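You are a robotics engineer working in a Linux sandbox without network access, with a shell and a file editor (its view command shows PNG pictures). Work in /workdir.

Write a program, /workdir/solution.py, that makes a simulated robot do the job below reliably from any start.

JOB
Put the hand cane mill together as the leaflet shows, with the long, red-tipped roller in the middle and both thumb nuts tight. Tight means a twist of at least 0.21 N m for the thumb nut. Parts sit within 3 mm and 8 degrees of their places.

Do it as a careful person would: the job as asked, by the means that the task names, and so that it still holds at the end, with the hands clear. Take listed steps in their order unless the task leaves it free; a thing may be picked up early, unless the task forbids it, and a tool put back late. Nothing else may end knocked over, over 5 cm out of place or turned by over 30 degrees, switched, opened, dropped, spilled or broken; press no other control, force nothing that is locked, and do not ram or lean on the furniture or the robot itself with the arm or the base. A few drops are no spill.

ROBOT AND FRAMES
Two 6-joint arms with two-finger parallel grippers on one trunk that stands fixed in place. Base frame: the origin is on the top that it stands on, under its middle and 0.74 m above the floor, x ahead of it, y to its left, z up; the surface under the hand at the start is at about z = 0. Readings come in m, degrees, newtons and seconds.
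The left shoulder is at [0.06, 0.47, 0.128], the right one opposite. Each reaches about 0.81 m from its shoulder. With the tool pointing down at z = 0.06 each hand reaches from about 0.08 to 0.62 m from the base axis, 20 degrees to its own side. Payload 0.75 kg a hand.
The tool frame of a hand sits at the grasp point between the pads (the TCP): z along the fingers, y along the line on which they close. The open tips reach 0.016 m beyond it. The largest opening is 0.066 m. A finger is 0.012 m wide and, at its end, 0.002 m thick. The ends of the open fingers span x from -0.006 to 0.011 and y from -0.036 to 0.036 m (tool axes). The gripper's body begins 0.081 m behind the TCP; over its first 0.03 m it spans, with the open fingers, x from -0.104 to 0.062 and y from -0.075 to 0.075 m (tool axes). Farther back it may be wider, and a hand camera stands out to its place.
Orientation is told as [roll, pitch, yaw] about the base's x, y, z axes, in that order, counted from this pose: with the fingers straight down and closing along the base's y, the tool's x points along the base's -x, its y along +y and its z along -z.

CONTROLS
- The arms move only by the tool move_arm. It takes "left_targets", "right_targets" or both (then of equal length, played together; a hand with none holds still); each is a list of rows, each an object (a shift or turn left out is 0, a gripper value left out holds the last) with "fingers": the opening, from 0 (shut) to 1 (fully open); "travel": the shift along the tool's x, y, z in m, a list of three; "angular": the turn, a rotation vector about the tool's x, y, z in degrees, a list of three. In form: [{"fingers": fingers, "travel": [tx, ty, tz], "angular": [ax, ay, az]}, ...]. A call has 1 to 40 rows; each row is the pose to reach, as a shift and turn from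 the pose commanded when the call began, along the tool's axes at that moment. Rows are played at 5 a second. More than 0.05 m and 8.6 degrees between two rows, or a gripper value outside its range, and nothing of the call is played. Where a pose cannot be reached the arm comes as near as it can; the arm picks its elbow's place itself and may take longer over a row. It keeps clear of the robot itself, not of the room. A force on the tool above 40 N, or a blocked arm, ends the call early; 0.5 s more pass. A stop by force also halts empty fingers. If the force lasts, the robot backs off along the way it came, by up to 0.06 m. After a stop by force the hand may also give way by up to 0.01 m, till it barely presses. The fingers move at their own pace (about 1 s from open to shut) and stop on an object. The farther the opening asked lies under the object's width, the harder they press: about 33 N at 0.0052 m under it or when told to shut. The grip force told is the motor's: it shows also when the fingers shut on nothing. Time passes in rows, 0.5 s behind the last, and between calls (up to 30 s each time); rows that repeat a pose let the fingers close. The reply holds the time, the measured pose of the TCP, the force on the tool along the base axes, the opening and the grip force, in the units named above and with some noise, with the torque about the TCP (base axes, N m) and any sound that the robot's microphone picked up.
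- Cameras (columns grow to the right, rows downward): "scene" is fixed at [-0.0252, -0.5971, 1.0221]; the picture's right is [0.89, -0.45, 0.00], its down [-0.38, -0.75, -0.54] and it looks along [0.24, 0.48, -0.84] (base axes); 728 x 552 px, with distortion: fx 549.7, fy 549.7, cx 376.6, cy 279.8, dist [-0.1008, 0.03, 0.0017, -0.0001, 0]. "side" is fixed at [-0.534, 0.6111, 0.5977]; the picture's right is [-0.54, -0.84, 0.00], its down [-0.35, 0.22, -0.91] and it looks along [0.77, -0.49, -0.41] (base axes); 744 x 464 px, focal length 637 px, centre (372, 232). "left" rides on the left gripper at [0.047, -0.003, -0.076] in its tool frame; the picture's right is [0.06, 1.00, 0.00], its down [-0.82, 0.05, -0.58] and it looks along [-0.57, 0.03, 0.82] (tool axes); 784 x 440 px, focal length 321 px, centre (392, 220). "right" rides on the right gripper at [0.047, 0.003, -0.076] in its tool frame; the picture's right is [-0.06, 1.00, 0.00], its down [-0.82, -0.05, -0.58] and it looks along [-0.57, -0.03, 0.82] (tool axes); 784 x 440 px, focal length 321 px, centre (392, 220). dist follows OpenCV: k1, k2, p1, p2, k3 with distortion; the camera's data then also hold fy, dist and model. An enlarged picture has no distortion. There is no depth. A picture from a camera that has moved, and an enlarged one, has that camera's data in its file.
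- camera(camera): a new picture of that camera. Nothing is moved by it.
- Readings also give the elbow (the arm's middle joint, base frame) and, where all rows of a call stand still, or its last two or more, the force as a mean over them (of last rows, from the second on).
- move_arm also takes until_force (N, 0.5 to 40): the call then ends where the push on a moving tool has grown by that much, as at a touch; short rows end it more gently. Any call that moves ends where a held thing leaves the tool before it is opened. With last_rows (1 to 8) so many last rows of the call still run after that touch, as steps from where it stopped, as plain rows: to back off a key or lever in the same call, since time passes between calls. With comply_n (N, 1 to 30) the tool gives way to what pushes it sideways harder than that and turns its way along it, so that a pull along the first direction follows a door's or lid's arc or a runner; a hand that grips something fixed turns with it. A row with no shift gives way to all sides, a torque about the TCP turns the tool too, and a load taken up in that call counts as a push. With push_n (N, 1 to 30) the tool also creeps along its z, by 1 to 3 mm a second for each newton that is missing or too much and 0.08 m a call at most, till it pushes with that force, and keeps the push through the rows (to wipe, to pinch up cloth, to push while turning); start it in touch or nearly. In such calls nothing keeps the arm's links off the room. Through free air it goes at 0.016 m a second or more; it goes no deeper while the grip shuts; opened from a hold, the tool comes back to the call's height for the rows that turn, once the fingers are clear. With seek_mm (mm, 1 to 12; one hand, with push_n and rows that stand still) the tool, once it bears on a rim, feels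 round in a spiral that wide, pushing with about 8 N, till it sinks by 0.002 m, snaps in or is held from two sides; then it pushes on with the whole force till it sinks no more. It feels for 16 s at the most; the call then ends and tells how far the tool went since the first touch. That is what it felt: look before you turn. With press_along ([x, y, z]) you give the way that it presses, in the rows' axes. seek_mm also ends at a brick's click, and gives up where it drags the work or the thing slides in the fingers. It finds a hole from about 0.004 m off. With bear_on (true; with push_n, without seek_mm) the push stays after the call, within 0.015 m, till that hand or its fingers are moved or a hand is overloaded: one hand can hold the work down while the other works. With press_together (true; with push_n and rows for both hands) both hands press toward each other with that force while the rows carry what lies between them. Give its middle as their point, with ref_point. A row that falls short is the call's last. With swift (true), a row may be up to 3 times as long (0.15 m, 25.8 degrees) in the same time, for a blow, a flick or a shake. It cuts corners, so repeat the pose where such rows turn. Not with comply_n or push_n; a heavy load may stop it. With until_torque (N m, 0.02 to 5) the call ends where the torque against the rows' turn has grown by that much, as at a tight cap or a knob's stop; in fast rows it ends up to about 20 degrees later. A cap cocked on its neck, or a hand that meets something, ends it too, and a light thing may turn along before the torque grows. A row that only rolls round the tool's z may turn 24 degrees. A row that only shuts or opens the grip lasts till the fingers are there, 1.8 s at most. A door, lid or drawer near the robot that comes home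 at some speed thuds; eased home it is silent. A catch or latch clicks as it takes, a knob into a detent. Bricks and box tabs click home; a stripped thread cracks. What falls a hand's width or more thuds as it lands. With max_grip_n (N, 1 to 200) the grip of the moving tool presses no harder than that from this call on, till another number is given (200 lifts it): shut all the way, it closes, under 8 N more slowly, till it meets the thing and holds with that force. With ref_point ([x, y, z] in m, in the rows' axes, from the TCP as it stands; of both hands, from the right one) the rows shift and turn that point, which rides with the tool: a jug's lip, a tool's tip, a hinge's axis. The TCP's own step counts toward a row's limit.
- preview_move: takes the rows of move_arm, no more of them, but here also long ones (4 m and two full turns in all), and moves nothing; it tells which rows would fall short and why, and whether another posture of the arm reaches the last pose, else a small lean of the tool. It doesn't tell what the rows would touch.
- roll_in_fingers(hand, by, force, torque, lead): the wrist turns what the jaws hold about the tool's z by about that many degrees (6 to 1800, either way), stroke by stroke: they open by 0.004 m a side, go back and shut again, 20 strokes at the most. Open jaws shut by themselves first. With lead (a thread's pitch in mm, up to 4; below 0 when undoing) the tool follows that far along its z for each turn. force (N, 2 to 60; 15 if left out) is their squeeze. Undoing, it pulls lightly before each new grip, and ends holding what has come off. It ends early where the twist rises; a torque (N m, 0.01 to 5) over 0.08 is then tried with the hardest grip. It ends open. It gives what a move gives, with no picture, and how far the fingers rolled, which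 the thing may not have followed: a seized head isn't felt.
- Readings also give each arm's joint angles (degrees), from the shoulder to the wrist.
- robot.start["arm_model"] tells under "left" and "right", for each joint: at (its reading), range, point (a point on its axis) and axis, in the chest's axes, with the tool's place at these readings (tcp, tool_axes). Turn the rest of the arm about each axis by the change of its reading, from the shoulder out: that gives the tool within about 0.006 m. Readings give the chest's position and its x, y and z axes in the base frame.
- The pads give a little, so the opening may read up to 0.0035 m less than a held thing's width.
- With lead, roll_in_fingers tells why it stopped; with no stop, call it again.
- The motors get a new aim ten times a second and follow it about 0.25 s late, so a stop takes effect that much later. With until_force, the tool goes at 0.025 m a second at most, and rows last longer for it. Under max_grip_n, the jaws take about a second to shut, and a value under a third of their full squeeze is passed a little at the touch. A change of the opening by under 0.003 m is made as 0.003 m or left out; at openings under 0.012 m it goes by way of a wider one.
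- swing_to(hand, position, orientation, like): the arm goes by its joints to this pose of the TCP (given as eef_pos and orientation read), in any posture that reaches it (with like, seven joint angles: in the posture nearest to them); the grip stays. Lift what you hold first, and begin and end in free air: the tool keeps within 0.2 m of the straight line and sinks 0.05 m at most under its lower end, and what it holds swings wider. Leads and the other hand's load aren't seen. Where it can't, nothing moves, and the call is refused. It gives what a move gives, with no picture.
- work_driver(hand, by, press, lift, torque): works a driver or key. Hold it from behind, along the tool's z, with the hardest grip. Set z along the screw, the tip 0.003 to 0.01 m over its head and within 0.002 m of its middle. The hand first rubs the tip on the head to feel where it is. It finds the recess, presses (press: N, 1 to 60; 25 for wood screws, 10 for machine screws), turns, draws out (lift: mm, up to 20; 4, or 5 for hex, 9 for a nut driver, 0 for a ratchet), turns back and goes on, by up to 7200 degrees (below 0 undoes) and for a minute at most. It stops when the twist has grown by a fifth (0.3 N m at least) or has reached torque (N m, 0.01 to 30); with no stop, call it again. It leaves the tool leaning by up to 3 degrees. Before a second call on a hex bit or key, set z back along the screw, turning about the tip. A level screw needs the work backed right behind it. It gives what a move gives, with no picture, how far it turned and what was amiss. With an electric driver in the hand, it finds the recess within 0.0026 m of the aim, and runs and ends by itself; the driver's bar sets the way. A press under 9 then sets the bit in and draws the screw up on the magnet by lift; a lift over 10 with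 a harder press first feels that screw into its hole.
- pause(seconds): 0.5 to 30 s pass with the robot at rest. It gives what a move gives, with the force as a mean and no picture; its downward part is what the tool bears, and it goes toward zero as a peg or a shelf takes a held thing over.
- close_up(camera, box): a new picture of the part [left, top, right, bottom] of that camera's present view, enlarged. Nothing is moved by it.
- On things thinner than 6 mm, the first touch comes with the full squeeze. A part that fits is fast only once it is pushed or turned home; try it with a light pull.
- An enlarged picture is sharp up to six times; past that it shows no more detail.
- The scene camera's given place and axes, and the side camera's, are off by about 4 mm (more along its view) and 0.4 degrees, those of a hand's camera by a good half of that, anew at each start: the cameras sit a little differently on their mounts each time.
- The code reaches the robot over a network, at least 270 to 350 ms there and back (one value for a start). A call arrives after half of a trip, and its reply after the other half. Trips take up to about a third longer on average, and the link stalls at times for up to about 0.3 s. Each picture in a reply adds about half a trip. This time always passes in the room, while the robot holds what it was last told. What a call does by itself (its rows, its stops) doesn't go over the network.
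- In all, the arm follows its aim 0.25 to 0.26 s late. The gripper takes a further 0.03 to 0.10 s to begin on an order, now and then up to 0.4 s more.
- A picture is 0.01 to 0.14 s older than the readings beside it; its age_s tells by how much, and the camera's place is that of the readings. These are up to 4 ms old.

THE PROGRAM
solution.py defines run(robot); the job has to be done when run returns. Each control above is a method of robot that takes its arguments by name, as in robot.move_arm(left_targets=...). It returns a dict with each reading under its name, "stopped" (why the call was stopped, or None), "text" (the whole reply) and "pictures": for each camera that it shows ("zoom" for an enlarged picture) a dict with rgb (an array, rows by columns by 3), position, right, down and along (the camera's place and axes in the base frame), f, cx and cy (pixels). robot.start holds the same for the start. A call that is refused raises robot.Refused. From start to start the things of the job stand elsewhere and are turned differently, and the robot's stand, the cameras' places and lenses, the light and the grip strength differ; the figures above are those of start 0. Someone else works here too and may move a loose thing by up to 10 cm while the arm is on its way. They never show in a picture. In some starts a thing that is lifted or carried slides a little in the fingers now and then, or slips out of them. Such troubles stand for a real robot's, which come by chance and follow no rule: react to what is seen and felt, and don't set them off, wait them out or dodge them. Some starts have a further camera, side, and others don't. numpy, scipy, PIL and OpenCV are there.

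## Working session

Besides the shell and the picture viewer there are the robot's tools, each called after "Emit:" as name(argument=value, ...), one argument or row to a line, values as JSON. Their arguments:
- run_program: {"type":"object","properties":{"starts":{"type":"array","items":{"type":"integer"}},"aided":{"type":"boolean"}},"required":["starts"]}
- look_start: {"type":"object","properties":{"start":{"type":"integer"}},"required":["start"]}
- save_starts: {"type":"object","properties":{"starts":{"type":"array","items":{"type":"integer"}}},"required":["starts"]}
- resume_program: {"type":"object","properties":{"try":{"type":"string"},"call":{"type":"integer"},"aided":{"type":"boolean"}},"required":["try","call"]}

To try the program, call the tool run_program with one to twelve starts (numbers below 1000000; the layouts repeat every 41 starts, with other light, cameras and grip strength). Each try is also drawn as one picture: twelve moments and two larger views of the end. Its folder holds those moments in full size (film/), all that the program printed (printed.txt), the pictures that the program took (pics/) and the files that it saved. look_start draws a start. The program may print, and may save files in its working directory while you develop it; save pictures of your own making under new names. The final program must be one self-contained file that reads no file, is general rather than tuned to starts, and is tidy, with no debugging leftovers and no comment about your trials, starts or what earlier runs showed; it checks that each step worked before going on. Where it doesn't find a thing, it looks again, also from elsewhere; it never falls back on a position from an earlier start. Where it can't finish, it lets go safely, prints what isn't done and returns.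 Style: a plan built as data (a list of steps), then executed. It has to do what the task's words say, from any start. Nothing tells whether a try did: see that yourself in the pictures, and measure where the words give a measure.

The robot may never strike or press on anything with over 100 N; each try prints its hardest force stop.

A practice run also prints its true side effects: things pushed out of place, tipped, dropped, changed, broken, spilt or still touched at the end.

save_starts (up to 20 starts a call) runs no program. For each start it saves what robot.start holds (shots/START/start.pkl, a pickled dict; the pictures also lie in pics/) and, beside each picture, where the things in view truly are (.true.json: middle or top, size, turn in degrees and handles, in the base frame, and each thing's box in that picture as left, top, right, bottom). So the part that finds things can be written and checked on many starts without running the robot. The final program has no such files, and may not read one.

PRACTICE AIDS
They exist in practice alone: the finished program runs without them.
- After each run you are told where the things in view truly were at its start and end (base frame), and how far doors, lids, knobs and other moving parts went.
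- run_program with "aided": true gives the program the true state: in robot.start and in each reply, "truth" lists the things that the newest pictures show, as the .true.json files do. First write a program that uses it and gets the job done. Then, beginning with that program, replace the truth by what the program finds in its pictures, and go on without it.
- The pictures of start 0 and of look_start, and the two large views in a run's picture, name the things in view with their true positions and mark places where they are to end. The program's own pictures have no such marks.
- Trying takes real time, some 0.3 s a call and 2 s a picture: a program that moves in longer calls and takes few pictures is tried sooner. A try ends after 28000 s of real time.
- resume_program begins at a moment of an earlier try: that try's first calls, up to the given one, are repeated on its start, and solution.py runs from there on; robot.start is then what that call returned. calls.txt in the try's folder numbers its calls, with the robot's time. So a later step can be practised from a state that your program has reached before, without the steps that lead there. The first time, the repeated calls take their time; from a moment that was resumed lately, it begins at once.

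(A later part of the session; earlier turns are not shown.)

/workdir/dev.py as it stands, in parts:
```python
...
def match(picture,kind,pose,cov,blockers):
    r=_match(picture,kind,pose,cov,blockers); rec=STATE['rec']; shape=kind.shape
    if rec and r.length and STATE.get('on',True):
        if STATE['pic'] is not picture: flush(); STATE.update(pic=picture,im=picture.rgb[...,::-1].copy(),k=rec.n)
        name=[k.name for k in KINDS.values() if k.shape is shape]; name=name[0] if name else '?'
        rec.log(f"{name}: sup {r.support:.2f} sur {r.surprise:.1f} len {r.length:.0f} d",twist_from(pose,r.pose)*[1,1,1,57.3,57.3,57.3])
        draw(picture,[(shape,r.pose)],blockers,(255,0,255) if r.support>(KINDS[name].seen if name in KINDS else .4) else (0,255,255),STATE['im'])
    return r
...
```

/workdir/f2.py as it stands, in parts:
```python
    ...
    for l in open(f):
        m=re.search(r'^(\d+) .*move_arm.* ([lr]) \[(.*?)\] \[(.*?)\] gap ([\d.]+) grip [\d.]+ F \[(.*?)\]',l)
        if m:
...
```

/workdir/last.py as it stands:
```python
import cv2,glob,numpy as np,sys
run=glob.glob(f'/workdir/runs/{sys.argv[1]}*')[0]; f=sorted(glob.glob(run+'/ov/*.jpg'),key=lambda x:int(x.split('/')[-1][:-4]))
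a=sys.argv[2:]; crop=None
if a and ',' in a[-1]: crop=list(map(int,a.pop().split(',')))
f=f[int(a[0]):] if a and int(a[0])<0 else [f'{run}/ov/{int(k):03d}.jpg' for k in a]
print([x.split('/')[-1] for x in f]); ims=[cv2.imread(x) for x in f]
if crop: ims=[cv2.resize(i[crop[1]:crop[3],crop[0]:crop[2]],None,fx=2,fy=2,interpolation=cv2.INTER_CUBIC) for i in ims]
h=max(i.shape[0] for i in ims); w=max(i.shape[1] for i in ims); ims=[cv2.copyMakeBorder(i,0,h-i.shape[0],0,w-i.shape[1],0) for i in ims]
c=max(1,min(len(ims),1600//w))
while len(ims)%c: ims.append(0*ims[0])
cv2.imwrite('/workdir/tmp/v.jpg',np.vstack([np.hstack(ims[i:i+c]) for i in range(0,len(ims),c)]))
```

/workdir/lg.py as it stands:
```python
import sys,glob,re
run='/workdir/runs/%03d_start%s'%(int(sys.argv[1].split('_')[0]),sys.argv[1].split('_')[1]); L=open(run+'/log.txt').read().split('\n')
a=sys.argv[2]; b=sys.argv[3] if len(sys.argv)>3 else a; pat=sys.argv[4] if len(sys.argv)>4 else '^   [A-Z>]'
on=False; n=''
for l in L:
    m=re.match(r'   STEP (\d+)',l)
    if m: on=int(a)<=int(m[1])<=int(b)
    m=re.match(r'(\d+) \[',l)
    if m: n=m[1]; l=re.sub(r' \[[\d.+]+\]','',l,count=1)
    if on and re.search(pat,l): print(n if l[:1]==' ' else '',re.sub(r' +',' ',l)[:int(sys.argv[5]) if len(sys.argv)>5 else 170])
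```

View /workdir/tmp/v.jpg

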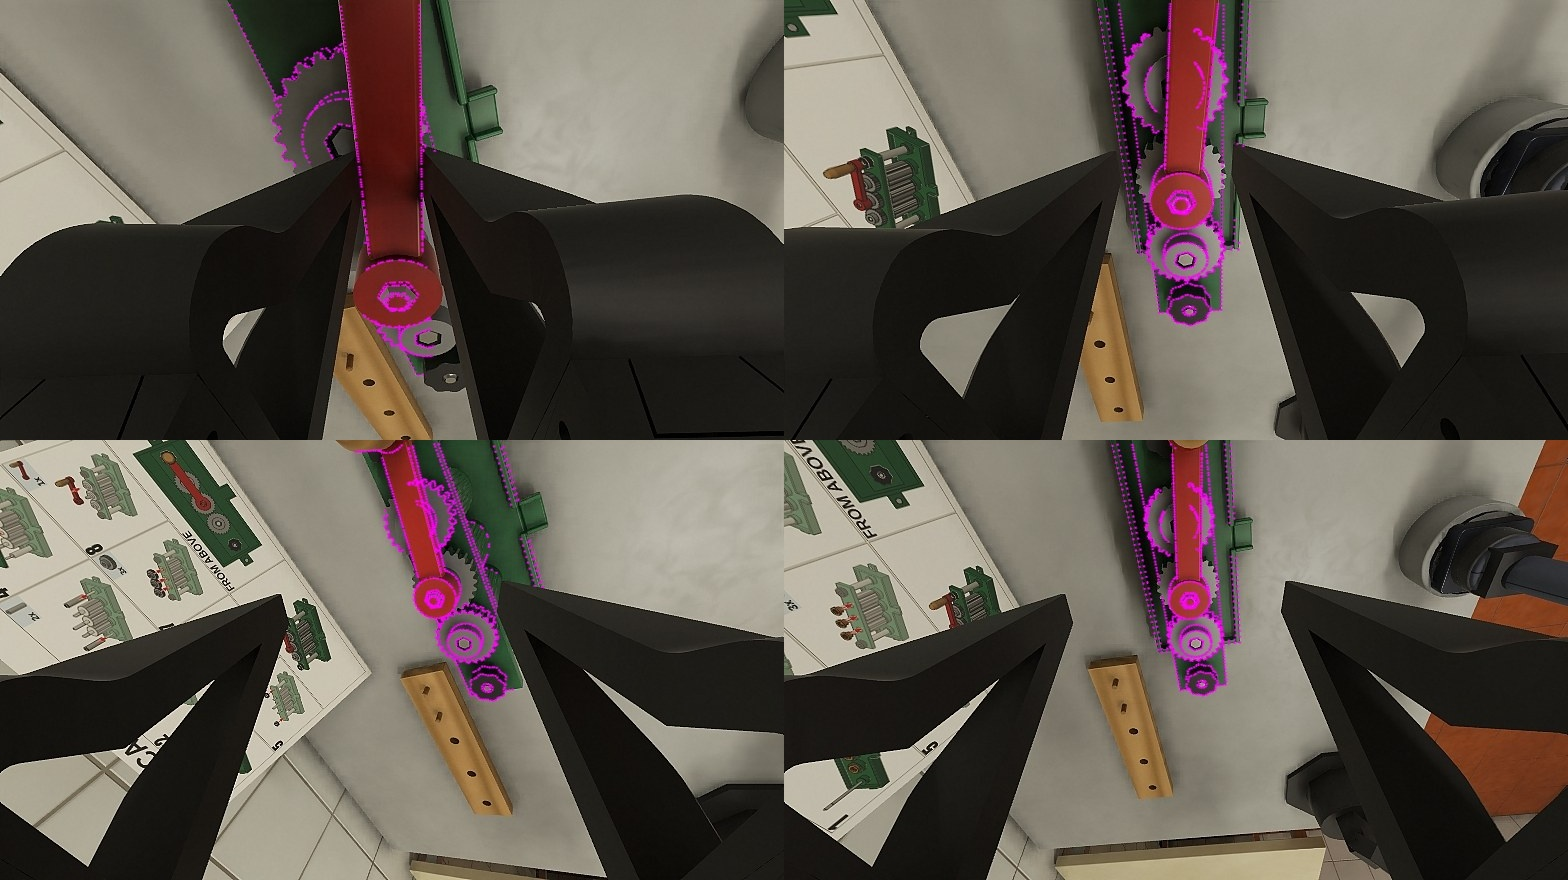

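```bash
cd /workdir && f(){ python3 lg.py $1 $2 $2 "^(\d+ move.*stopped|   (CHOOSE|LOAD|SEATED|>|FORGET|ADD$3))" 105 | sed 's/t=[0-9.]* //; s/move_arm//; s/grip.*//'; }; echo 21; f 37_21 15; echo 15; f 37_15 5; echo 1; f 37_1 2; echo 9; f 37_9 8 | head -24; echo 7; f 37_7 3
```

```text
21
612  CHOOSE bronze bush [189. 330. -0.] 0/6 left angle 0 w 30 tilt 0
623  LOAD True [ 1.13 0.89 0.33 -0.24 0.13 0.05] gap 29.0
625  LOAD True [ 1.07 1.03 -0.01 -1.34 -0.53 0.05] gap 29.0
628  LOAD True [1.14 0.56 0.4 0.97 0.33 0.08] gap 29.0
636  CHOOSE bronze bush [232. 40. -0.] 0/-30 right angle 0 w 30 tilt 0
649  LOAD True [ 0.47 -1.55 0.8 1.53 -0.37 -0.06] gap 27.8
 650  r [233.2 47.4 56.6] [-1.9 -1.4 73.2] gap 0.0 
650  > Trying to fit the right bush: right arm stopped: stopped in row 7 (right hand): the held thing left th
651  FORGET bronze bush [232. 42. 26.]
672  ADD bronze bush [243. 31. 13.] 69/-43
672  CHOOSE bronze bush [237. 37. 10.] 69/-43 right angle 75 w 30 tilt 6
682  LOAD True [ 0.87 0.27 1.91 -0.11 -0.74 -0.05] gap 29.0
684  LOAD True [ 0.59 0.27 2.33 -0.16 -0.46 -0.04] gap 29.0
689  LOAD True [ 0.53 0.32 2.63 0.14 0.1 -0.1 ] gap 29.0
695  FORGET bronze bush [ 484. -488. 15.]
707  ADD bronze bush [ 483. -484. 13.] 69/120
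707  CHOOSE bronze bush [ 487. -491. 10.] 69/120 right angle 37 w 30 tilt 32
717  LOAD True [-0.13 -0.15 0.25 0.08 -0.33 -0.19] gap 29.0
719  LOAD True [-0.14 -0.1 0.27 0.12 -0.46 -0.22] gap 29.0
 721  r [ 372.2 -275.5 201.5] [-26.7 -19.5 83.6] gap 0.0 
721  > Trying to fit the right bush: right arm stopped: stopped in row 15 (right hand): the held thing left t
722  FORGET bronze bush [ 382. -283. 172.]
739  ADD bronze bush [ 527. -351. 13.] 69/-120
739  CHOOSE bronze bush [ 532. -344. 10.] 69/-120 right angle 37 w 30 tilt 34
748  LOAD True [-2.85 -0.88 -0.75 1.92 -0.73 -1.38] gap 27.8
750  LOAD True [-2.37 -1.32 -0.92 3.42 -0.53 -2.69] gap 27.8
754  LOAD True [-4.2 -1.34 0.18 1.4 -0.86 -0.92] gap 27.6
762  LOAD True [-6.01 -1.91 -0.09 2.23 -5.3 -0.66] gap 27.6
771  SEATED [ 0.2 -0. 0.4] 1/60
15
181  CHOOSE short roller [532. 286. 0.] 0/59 left angle 7 w 14 tilt 7
190  LOAD True [-0.08 -1.08 1.5 0.4 0.38 -0.98] gap 13.3
192  LOAD True [-0.17 -1.52 1.19 0.44 0.27 -1.04] gap 13.3
 193  l [497. 175. 166.7] [ 0.1 -13.6 -34.3] gap 0.0 
193  > Trying to fit the right roller: left arm stopped: stopped in row 10 (left hand): the held thing left t
194  FORGET short roller [501. 173. 59.]
209  ADD short roller [520. 242. 63.] 0/73
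209  CHOOSE short roller [520. 242. 0.] 0/73 left angle 7 w 14 tilt 7
217  LOAD True [ 0.14 0.13 0.54 0.67 0.12 -0.07] gap 13.3
219  LOAD True [ 0.15 0.17 0.64 0.49 0.06 -0.01] gap 13.3
222  LOAD True [0.16 0.22 0.71 0.45 0.02 0.27] gap 13.3
224  LOAD True [0.24 0.51 1.05 0.37 0.02 0.29] gap 13.3
232  LOAD True [ 0.25 0.48 1.11 0.91 -0.02 0.69] gap 13.3
235  SEATED [ 0.1 0.1 -0.2] 0/29
1
154  CHOOSE bridge plate [400. -43. -0.] 0/-89 right angle 0 w 50 tilt 0
164  LOAD True [ 0.19 0.03 -0.59 0.6 -0.23 -0.27] gap 50.0
166  LOAD True [ 0.2 0.14 -0.5 0.26 -0.37 -0.26] gap 50.0
 168  r [ 366.6 -496.2 190.5] [-5.3 -0.4 8.6] gap 0.0 
168  > Trying to make room round the mill: right arm stopped: stopped in row 26 (right hand): the held thing 
169  FORGET bridge plate [ 367. -493. 172.]
183  ADD bridge plate [ 380. -487. 6.] 0/11
9
376  CHOOSE bridge plate [446. 177. -0.] 0/-96 left angle 0 w 50 tilt 0
385  LOAD True [ 1.52 1.18 -0.45 0.16 0.26 -0.12] gap 49.5
387  LOAD True [ 1.47 1.13 -0.37 0.2 0.3 -0.07] gap 49.5
390  LOAD True [ 1.56 1.12 -0.42 0.1 0.26 -0.08] gap 49.5
392  LOAD True [ 1.47 1.03 -0.38 0.41 0.26 -0.03] gap 49.5
399  LOAD True [ 1.47 1.15 -0.34 0.05 -0.33 -0.11] gap 49.5
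407  LOAD True [ 1.46 1.18 -0.6 0.14 -0.99 -0.18] gap 49.5
414  LOAD True [ 1.44 1.19 -1.02 0.66 -1.7 -0.29] gap 49.5
422  LOAD True [ 1.36 1.18 -1.07 0.74 -2.49 -0.33] gap 49.5
430  LOAD True [ 1.37 1.18 -1.13 0.82 -3.09 -0.46] gap 49.5
438  LOAD True [ 1.32 1.2 -1.12 0.59 -3.89 -0.55] gap 49.5
446  LOAD True [ 1.24 1.16 -0.57 0.08 -4.49 -0.72] gap 49.5
454  LOAD True [ 1.17 1.17 -0.57 -0.18 -4.95 -0.83] gap 49.5
462  LOAD True [ 0.08 1.27 -0.38 -0.52 -7.94 -0.62] gap 49.5
470  LOAD True [ -0.44 1.28 -0.31 -0.55 -10.77 -0.52] gap 49.5
478  LOAD True [ -0.72 1.26 -0.33 -0.44 -13.04 -0.53] gap 49.5
486  LOAD True [ -0.74 1.33 -0.37 -0.66 -15.62 -0.84] gap 49.5
489  SEATED [ 0.1 -0.9 -0.5] 1/-90
7
185  CHOOSE long roller [357. 219. 24.] 90/-103 left angle 45 w 48 tilt 45
196  LOAD True [ 1.6 0.56 -1.88 0.1 0.82 -2.26] gap 47.4
198  LOAD True [ 1.62 0.99 -1.73 -1.09 0.7 -2.85] gap 47.4
202  LOAD True [ 1.85 1.93 -0.54 -0.39 0.47 -3.29] gap 47.4
204  LOAD True [ 2.2 2.68 -0.62 -0.58 0.12 -3.93] gap 47.4
211  LOAD True [ 2.2 2.66 -0.65 -0.77 -0.02 -4.14] gap 47.4
216  LOAD True [ 2.11 2.77 -0.74 -1.42 -0.12 -4.3 ] gap 47.4
224  LOAD True [ 1.83 1.86 -1.73 -2.6 0.16 -4.27] gap 47.4
232  LOAD True [ 2.16 2.86 -0.73 -1.58 -0.17 -4.25] gap 47.4
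237  LOAD True [ 1.86 1.92 -1.73 -2.75 0.12 -4.26] gap 47.4
244  LOAD True [ 1.79 2.15 -1.92 -4.05 -0.09 -4.35] gap 47.4
251  LOAD True [ 1.78 2.13 -1.96 -4.27 -0.08 -4.45] gap 47.4
254  SEATED [-0.1 -0.2 -0.3] 0/-62
```

```bash
cd /workdir && python3 lg.py 37_9 8 8 "^(\d+ move|   (CARRY|LOAD|bridge|base))" 125 | sed 's/t=[0-9.]* //; s/move_arm//; s/gap.*F/F/' | awk '$1>=390 && $1<=408 || $1>=478' | cut -c1-100; python3 last.py 037_start9 392 399 414 486
```

```text
390  bridge plate: sup 0.71 sur 0.1 len 1252 d [ 0.05 -0.04 -0.09 0.03 0.09 0.04]
390  LOAD True [ 1.56 1.12 -0.42 0.1 0.26 -0.08] gap 49.5
 391  l [305.9 146.2 190.7] [ 3. 3.3 -92.2] F [1.9, -4.2, -3.9] ['stops so far: 2, the hard
391  CARRY [301.1 145.6 175.3] miss [ 0.4 -0.7 -1.2]
392  bridge plate: sup 0.71 sur 0.3 len 1250 d [-0.02 0.05 0.08 0.02 -0.28 -0.14]
392  LOAD True [ 1.47 1.03 -0.38 0.41 0.26 -0.03] gap 49.5
 393  l [304.6 147.9 161.5] [ 3.2 3.3 -92.4] F [1.3, -0.2, -2.5] ['stops so far: 2, the har
393  CARRY [301.3 145.5 143.3] miss [-1. 1. 1.6]
 394  l [305. 147.2 161.2] [ 3.4 3.1 -92.4] F [2.4, -3.8, -2.3] ['stops so far: 2, the hard
394  CARRY [301.2 145.5 143.3] miss [-0.4 0.2 1.3]
 395  l [305.2 147.2 149.6] [ 3.3 3.3 -92.7] F [2.1, -3.1, -2.2] ['stops so far: 2, the har
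395  CARRY [301.1 145.5 132.3] miss [-0.1 0.3 0.7]
 396  l [305. 146.9 139.4] [ 3.2 3.4 -92.8] F [0.6, -1.0, -3.9] ['stops so far: 2, the hard
396  CARRY [301.1 145.5 122. ] miss [-0.3 0.1 0.8]
 397  l [305.1 147.1 135.5] [ 3.4 2.9 -92.9] F [2.7, -5.9, 10.4] ['stops so far: 2, the har
397  CARRY [301.1 145.5 111.8] miss [-0.1 0.2 7.1]
 398  l [304.9 147.2 135.5] [ 3.8 2.4 -93. ] F [-0.3, -1.3, 13.9] ['stops so far: 2, the h
398  CARRY [301.1 145.5 107.9] miss [-0.1 0.1 11. ]
399  bridge plate: sup 0.70 sur 0.4 len 1025 d [ 0. -0.17 -0.07 0.57 0.36 0.17]
399  LOAD True [ 1.47 1.15 -0.34 0.05 -0.33 -0.11] gap 49.5
 400  l [305.3 147.3 140.8] [ 3. 2.3 -92.9] F [1.1, -3.5, 0.5] ['stops so far: 2, the hard
400  CARRY [302.1 145.6 123. ] miss [-0.9 0.1 1.4]
 401  l [305.3 147.1 139.3] [ 2.9 2.7 -92.9] F [-8.3, 10.4, -9.6] ['stops so far: 2, the h
401  CARRY [302.3 145.7 122.9] miss [-1.2 0.1 -0.1]
 402  l [305.3 147.1 139.5] [ 2.7 2.8 -92.9] F [-8.3, 9.8, -8.6] ['stops so far: 2, the ha
402  CARRY [302.3 145.5 122.9] miss [-1.3 0.2 0.2]
 403  l [305.3 147.1 139.3] [ 2.5 2.9 -92.9] F [-0.8, -2.6, -0.4] ['stops so far: 2, the h
403  CARRY [302.4 145.5 122.9] miss [-1.4 0.2 -0. ]
 404  l [305.3 147.1 139.4] [ 2.5 2.9 -92.9] F [-3.3, 1.6, -2.6] ['stops so far: 2, the ha
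404  CARRY [302.5 145.5 122.9] miss [-1.4 0.3 0.1]
 405  l [305.1 147.4 135.4] [ 3. 2.3 -93. ] F [-4.6, 3.6, 5.4] ['stops so far: 2, the hard
405  CARRY [302.3 145.5 111.9] miss [-1.3 0.4 7.1]
 406  l [305. 147.5 135.4] [ 3.4 1.9 -93. ] F [-9.5, 9.2, 10.2] ['stops so far: 2, the har
406  CARRY [302.3 145.5 108. ] miss [-1.2 0.4 11. ]
407  bridge plate: sup 0.65 sur 0.3 len 982 d [-0.04 0. -0.34 0.66 0. -0.09]
407  LOAD True [ 1.46 1.18 -0.6 0.14 -0.99 -0.18] gap 49.5
 408  l [305.1 147.3 139.1] [ 3.1 1.9 -93. ] F [1.8, -7.4, 1.8] ['stops so far: 2, the har
408  CARRY [301. 146.8 123.3] miss [-0. -1. -0.3]
478  bridge plate: sup 0.70 sur 0.8 len 837 d [ 0.01 -0.31 -0.33 2.27 0.04 -0.01]
478  LOAD True [ -0.72 1.26 -0.33 -0.44 -13.04 -0.53] gap 49.5
 479  l [303.2 149.4 128.2] [ 1.6 -9.3 -94.1] F [-4.5, 10.6, -3.9] ['stops so far: 2, the 
479  CARRY [303.2 144.3 117.2] miss [-2.6 1.1 -3.1]
 480  l [303.2 149.4 128.2] [ 1.6 -9.3 -94.2] F [-5.4, 6.5, -2.1] ['stops so far: 2, the h
480  CARRY [303.5 144.8 117.1] miss [-2.8 0.7 -3.1]
 481  l [303.2 149.3 128.2] [ 1.6 -9.3 -94.3] F [-8.8, 10.0, -6.5] ['stops so far: 2, the 
481  CARRY [303.5 144.8 117.1] miss [-2.8 0.6 -3.1]
 482  l [303.2 149.3 128.2] [ 1.7 -9.4 -94.3] F [-6.8, 8.3, -3.1] ['stops so far: 2, the h
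482  CARRY [303.5 144.8 117.1] miss [-2.8 0.5 -3.1]
 483  l [303.1 149.4 128.4] [ 1.7 -9.4 -94.3] F [-17.5, 18.3, -12.3] ['stops so far: 2, th
483  CARRY [303.5 144.8 117.1] miss [-2.9 0.6 -2.9]
 484  l [302.9 149.3 127.2] [ 2.5 -10.4 -94.7] F [-16.2, 18.9, 3.1] ['stops so far: 2, the
484  CARRY [303.3 145. 106.1] miss [-2.4 0.2 7. ]
 485  l [302.9 149.3 127.1] [ 2.6 -10.4 -94.7] F [-16.5, 17.6, 4.4] ['stops so far: 2, the
485  CARRY [303.3 145. 105. ] miss [-2.4 0.2 8. ]
486  bridge plate: sup 0.70 sur 0.9 len 701 d [ 0.02 -0.52 -0.61 2.56 0.49 -0.02]
486  LOAD True [ -0.74 1.33 -0.37 -0.66 -15.62 -0.84] gap 49.5
 487  l [309.3 142.1 129.5] [ 4.6 -12.4 -95.7] F [-4.6, 3.8, -3.3] ['stops so far: 2, the h
 488  l [316.2 150.8 197. ] [ 7.8 -14.9 -96.7] F [3.4, -2.7, 0.6] ['stops so far: 2, the ha
489  base: sup 0.56 sur 0.7 len 182 d [-0.23 0.07 -0.02 -0.03 -0.03 -0.01]
489  bridge plate: sup 0.74 sur 1.5 len 632 d [ 0.07 0.26 1.18 -0.15 0.67 0.6 ]
['392.jpg', '399.jpg', '414.jpg', '486.jpg']
```

View /workdir/tmp/v.jpg

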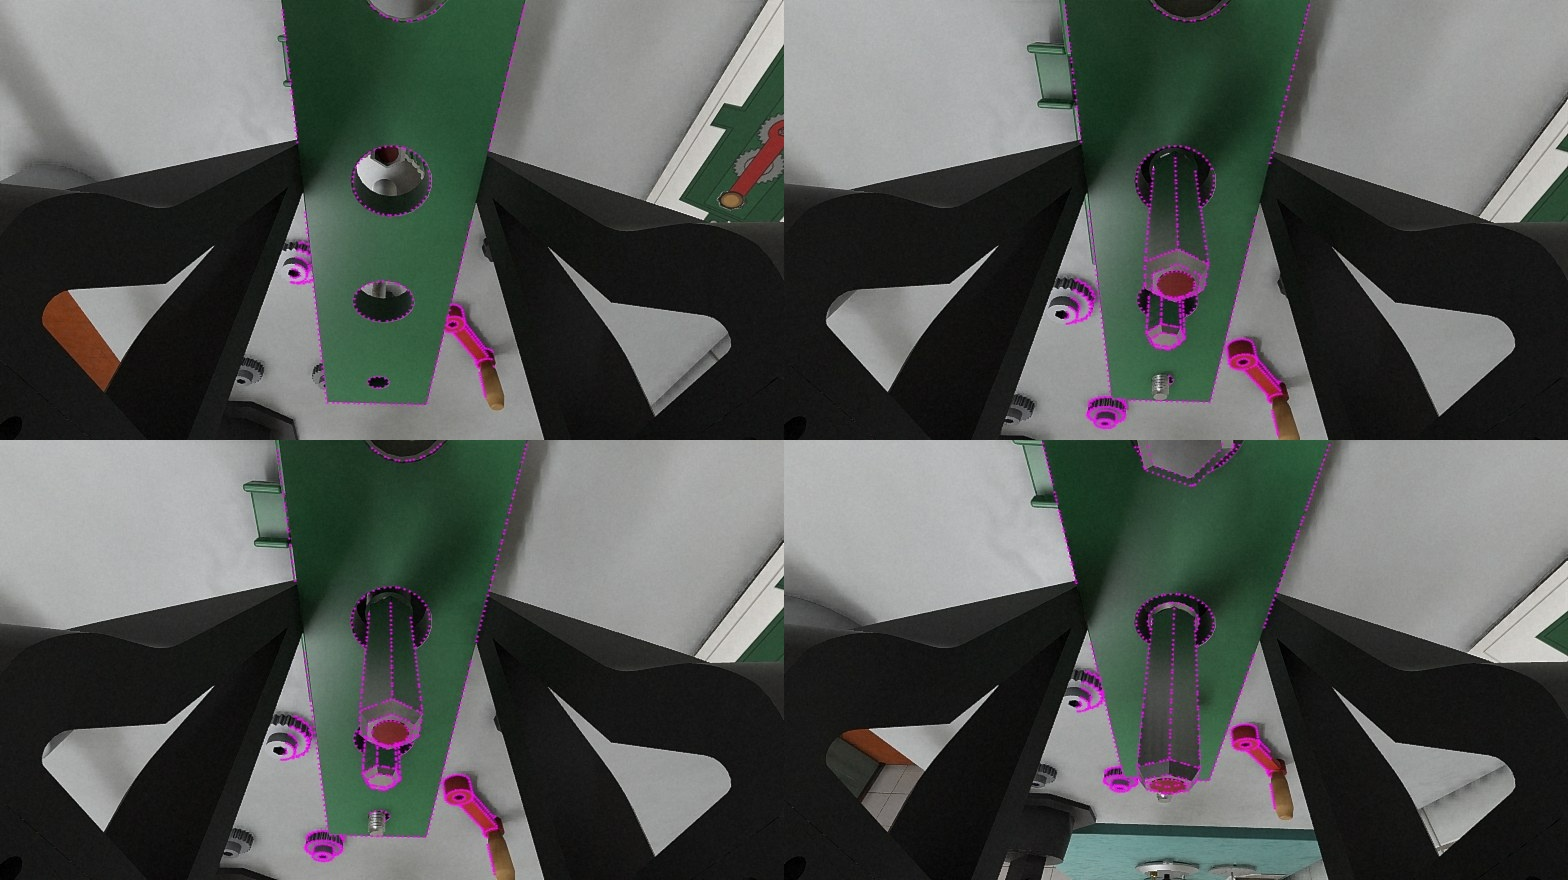

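```bash
cd /workdir && cat > catches.py <<'E'
import sys,glob,re,numpy as np
for run in sorted(glob.glob(f'/workdir/runs/{sys.argv[1]}_*')):
    step=0; out={}; last=None
    for l in open(run+'/log.txt'):
        if m:=re.match(r'   STEP (\d+)',l): step=int(m[1]); last=None
        if m:=re.match(r'   CARRY \[(.*?)\] miss \[(.*?)\]',l): last=(np.array(m[1].split(),float),np.array(m[2].split(),float))
        if l.startswith('   LOAD') and last is not None:
            if last[1][2]>8: out.setdefault(step,[]).append(f'{last[0][2]+last[1][2]:.0f}')
            last=None
    print(run[-10:],' | '.join(f"{k}: {' '.join(v)}" for k,v in out.items()))
E
python3 catches.py 037; python3 lg.py 37_7 3 3 "^(\d+ move|   (CARRY|LOAD|long))" 125 | sed 's/t=[0-9.]* //; s/move_arm//; s/gap.*F/F/' | awk '$1>=202 && $1<=225' | cut -c1-100;  python3 last.py 037_start7 202 204 211 251
```

```text
037_start0 13: 114
037_start1 
37_start12 8: 119 119 119 | 14: 117 116 118 118 117 119 119 119 119 119 120 119 119 122 123 124 123 124 122 121
37_start13 
37_start15 13: 120
37_start21 
037_start4 
037_start5 
037_start7 3: 34 36 34 34 34 34 | 8: 118 118 | 13: 119 117
037_start9 8: 119 119 119 120 120 120 120 119 114 114 113
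202  long roller: sup 0.60 sur 0.7 len 998 d [-0.25 -0.86 1.47 -0.73 0.36 -0.31]
202  LOAD True [ 1.85 1.93 -0.54 -0.39 0.47 -3.29] gap 47.4
 203  l [312.2 47.4 108.3] [ 4.5 -48.5 -153.9] F [-1.1, 0.5, -5.7] 
203  CARRY [299.7 50.4 44. ] miss [ 1.1 0.2 -0.2]
204  long roller: sup 0.57 sur 0.7 len 1187 d [-0.64 0.1 0.56 0.16 0.58 -0.45]
204  LOAD True [ 2.2 2.68 -0.62 -0.58 0.12 -3.93] gap 47.4
 205  l [313. 46.7 103.9] [ 5.1 -48.5 -155.4] F [-0.6, 2.0, -4.1] 
205  CARRY [299.6 50.1 40. ] miss [ 1.2 -0.2 -0.4]
 206  l [311.8 47.8 101.4] [ 4.9 -48.6 -155.3] F [0.6, -0.6, -6.0] 
206  CARRY [299.5 50.4 40. ] miss [-0.2 0.8 -2.8]
 207  l [312.7 46.6 104.4] [ 5. -48.7 -155.1] F [11.6, -10.6, -4.0] 
207  CARRY [299.7 50.3 40. ] miss [ 0.5 -0.5 0.1]
 208  l [312.1 47.6 103.2] [ 4.9 -48.7 -155.2] F [4.2, -2.8, -6.0] 
208  CARRY [299.7 50.4 40. ] miss [-0.1 0.5 -1.1]
 209  l [311.3 47.9 98.7] [ 4.9 -48.8 -155. ] F [-10.0, 9.1, -2.2] 
209  CARRY [299.7 50.4 29. ] miss [-1.2 0.7 5.5]
 210  l [311.5 47.9 98.6] [ 5.1 -49. -155. ] F [-1.7, 5.4, 4.2] 
210  CARRY [299.7 50.4 23.5] miss [-1.2 0.5 10.9]
211  long roller: sup 0.59 sur 0.2 len 1186 d [-0.12 -0.02 -0.22 0.17 0.2 -0.17]
211  LOAD True [ 2.2 2.66 -0.65 -0.77 -0.02 -4.14] gap 47.4
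 212  l [314.1 47.4 104. ] [ 5.7 -48.9 -155.7] F [2.0, -2.1, -5.1] 
212  CARRY [301.1 50.4 38.5] miss [ 0.5 -0.2 1.3]
 213  l [313.8 47.5 103.8] [ 5.5 -48.8 -155.6] F [-0.6, 0.3, -5.6] 
213  CARRY [300.9 50.7 38.5] miss [ 0.5 -0.2 1.1]
 214  l [313.7 46.6 100.7] [ 6. -49.4 -156. ] F [1.0, 2.2, 2.0] 
214  CARRY [300.9 50.4 27.5] miss [-0.4 -1.4 9. ]
 215  l [313.8 46.5 100.7] [ 6.1 -49.4 -156. ] F [6.4, -3.0, 5.8] 
215  CARRY [300.9 50.4 25.5] miss [-0.3 -1.5 11. ]
216  long roller: sup 0.56 sur 0.3 len 1039 d [ 0.01 -0.06 -0.55 0.64 0.17 -0.13]
216  LOAD True [ 2.11 2.77 -0.74 -1.42 -0.12 -4.3 ] gap 47.4
 217  l [311.9 48.8 102.2] [ 5.4 -49.6 -156. ] F [8.5, -8.1, -4.5] 
217  CARRY [299.5 51.9 40.5] miss [-0.6 -0. -2.4]
 218  l [312.5 48.5 102.8] [ 5.2 -49.5 -155.7] F [2.3, -2.5, -5.7] 
218  CARRY [299.9 51.5 40.5] miss [-0.2 0.2 -1.8]
 219  l [313. 48.1 104.1] [ 5.5 -49.4 -155.9] F [5.8, -6.0, -5.9] 
219  CARRY [299.8 51.4 40.5] miss [ 0.5 -0.2 -0.6]
 220  l [312.9 48.2 104.3] [ 5.7 -49.4 -156.2] F [4.6, -5.2, -5.2] 
220  CARRY [299.7 51.5 40.5] miss [ 0.6 -0.3 -0.4]
 221  l [312. 48.4 102.8] [ 5.7 -49.5 -156. ] F [13.0, -11.2, -4.6] 
221  CARRY [299.6 51.6 40.5] miss [-0.4 -0.3 -1.9]
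 222  l [311.8 49.2 98.6] [ 6. -49.5 -156.1] F [-10.5, 8.4, -6.8] 
222  CARRY [299.7 51.6 29.5] miss [-0.8 0.3 5. ]
 223  l [311.5 49.4 97.9] [ 5.6 -49.6 -155.8] F [2.0, 2.5, 3.2] 
223  CARRY [299.7 51.6 23.5] miss [-1.3 0.8 10.3]
224  long roller: sup 0.60 sur 1.0 len 1028 d [ 0.49 0.61 -2.19 1.17 0.07 0.27]
224  LOAD True [ 1.83 1.86 -1.73 -2.6 0.16 -4.27] gap 47.4
 225  l [309.6 47.6 103.3] [ 5.4 -50.7 -155.6] F [-2.5, 2.9, -7.2] 
225  CARRY [297.5 50.2 38.9] miss [-0. 0.6 1.2]
['202.jpg', '204.jpg', '211.jpg', '251.jpg']
```

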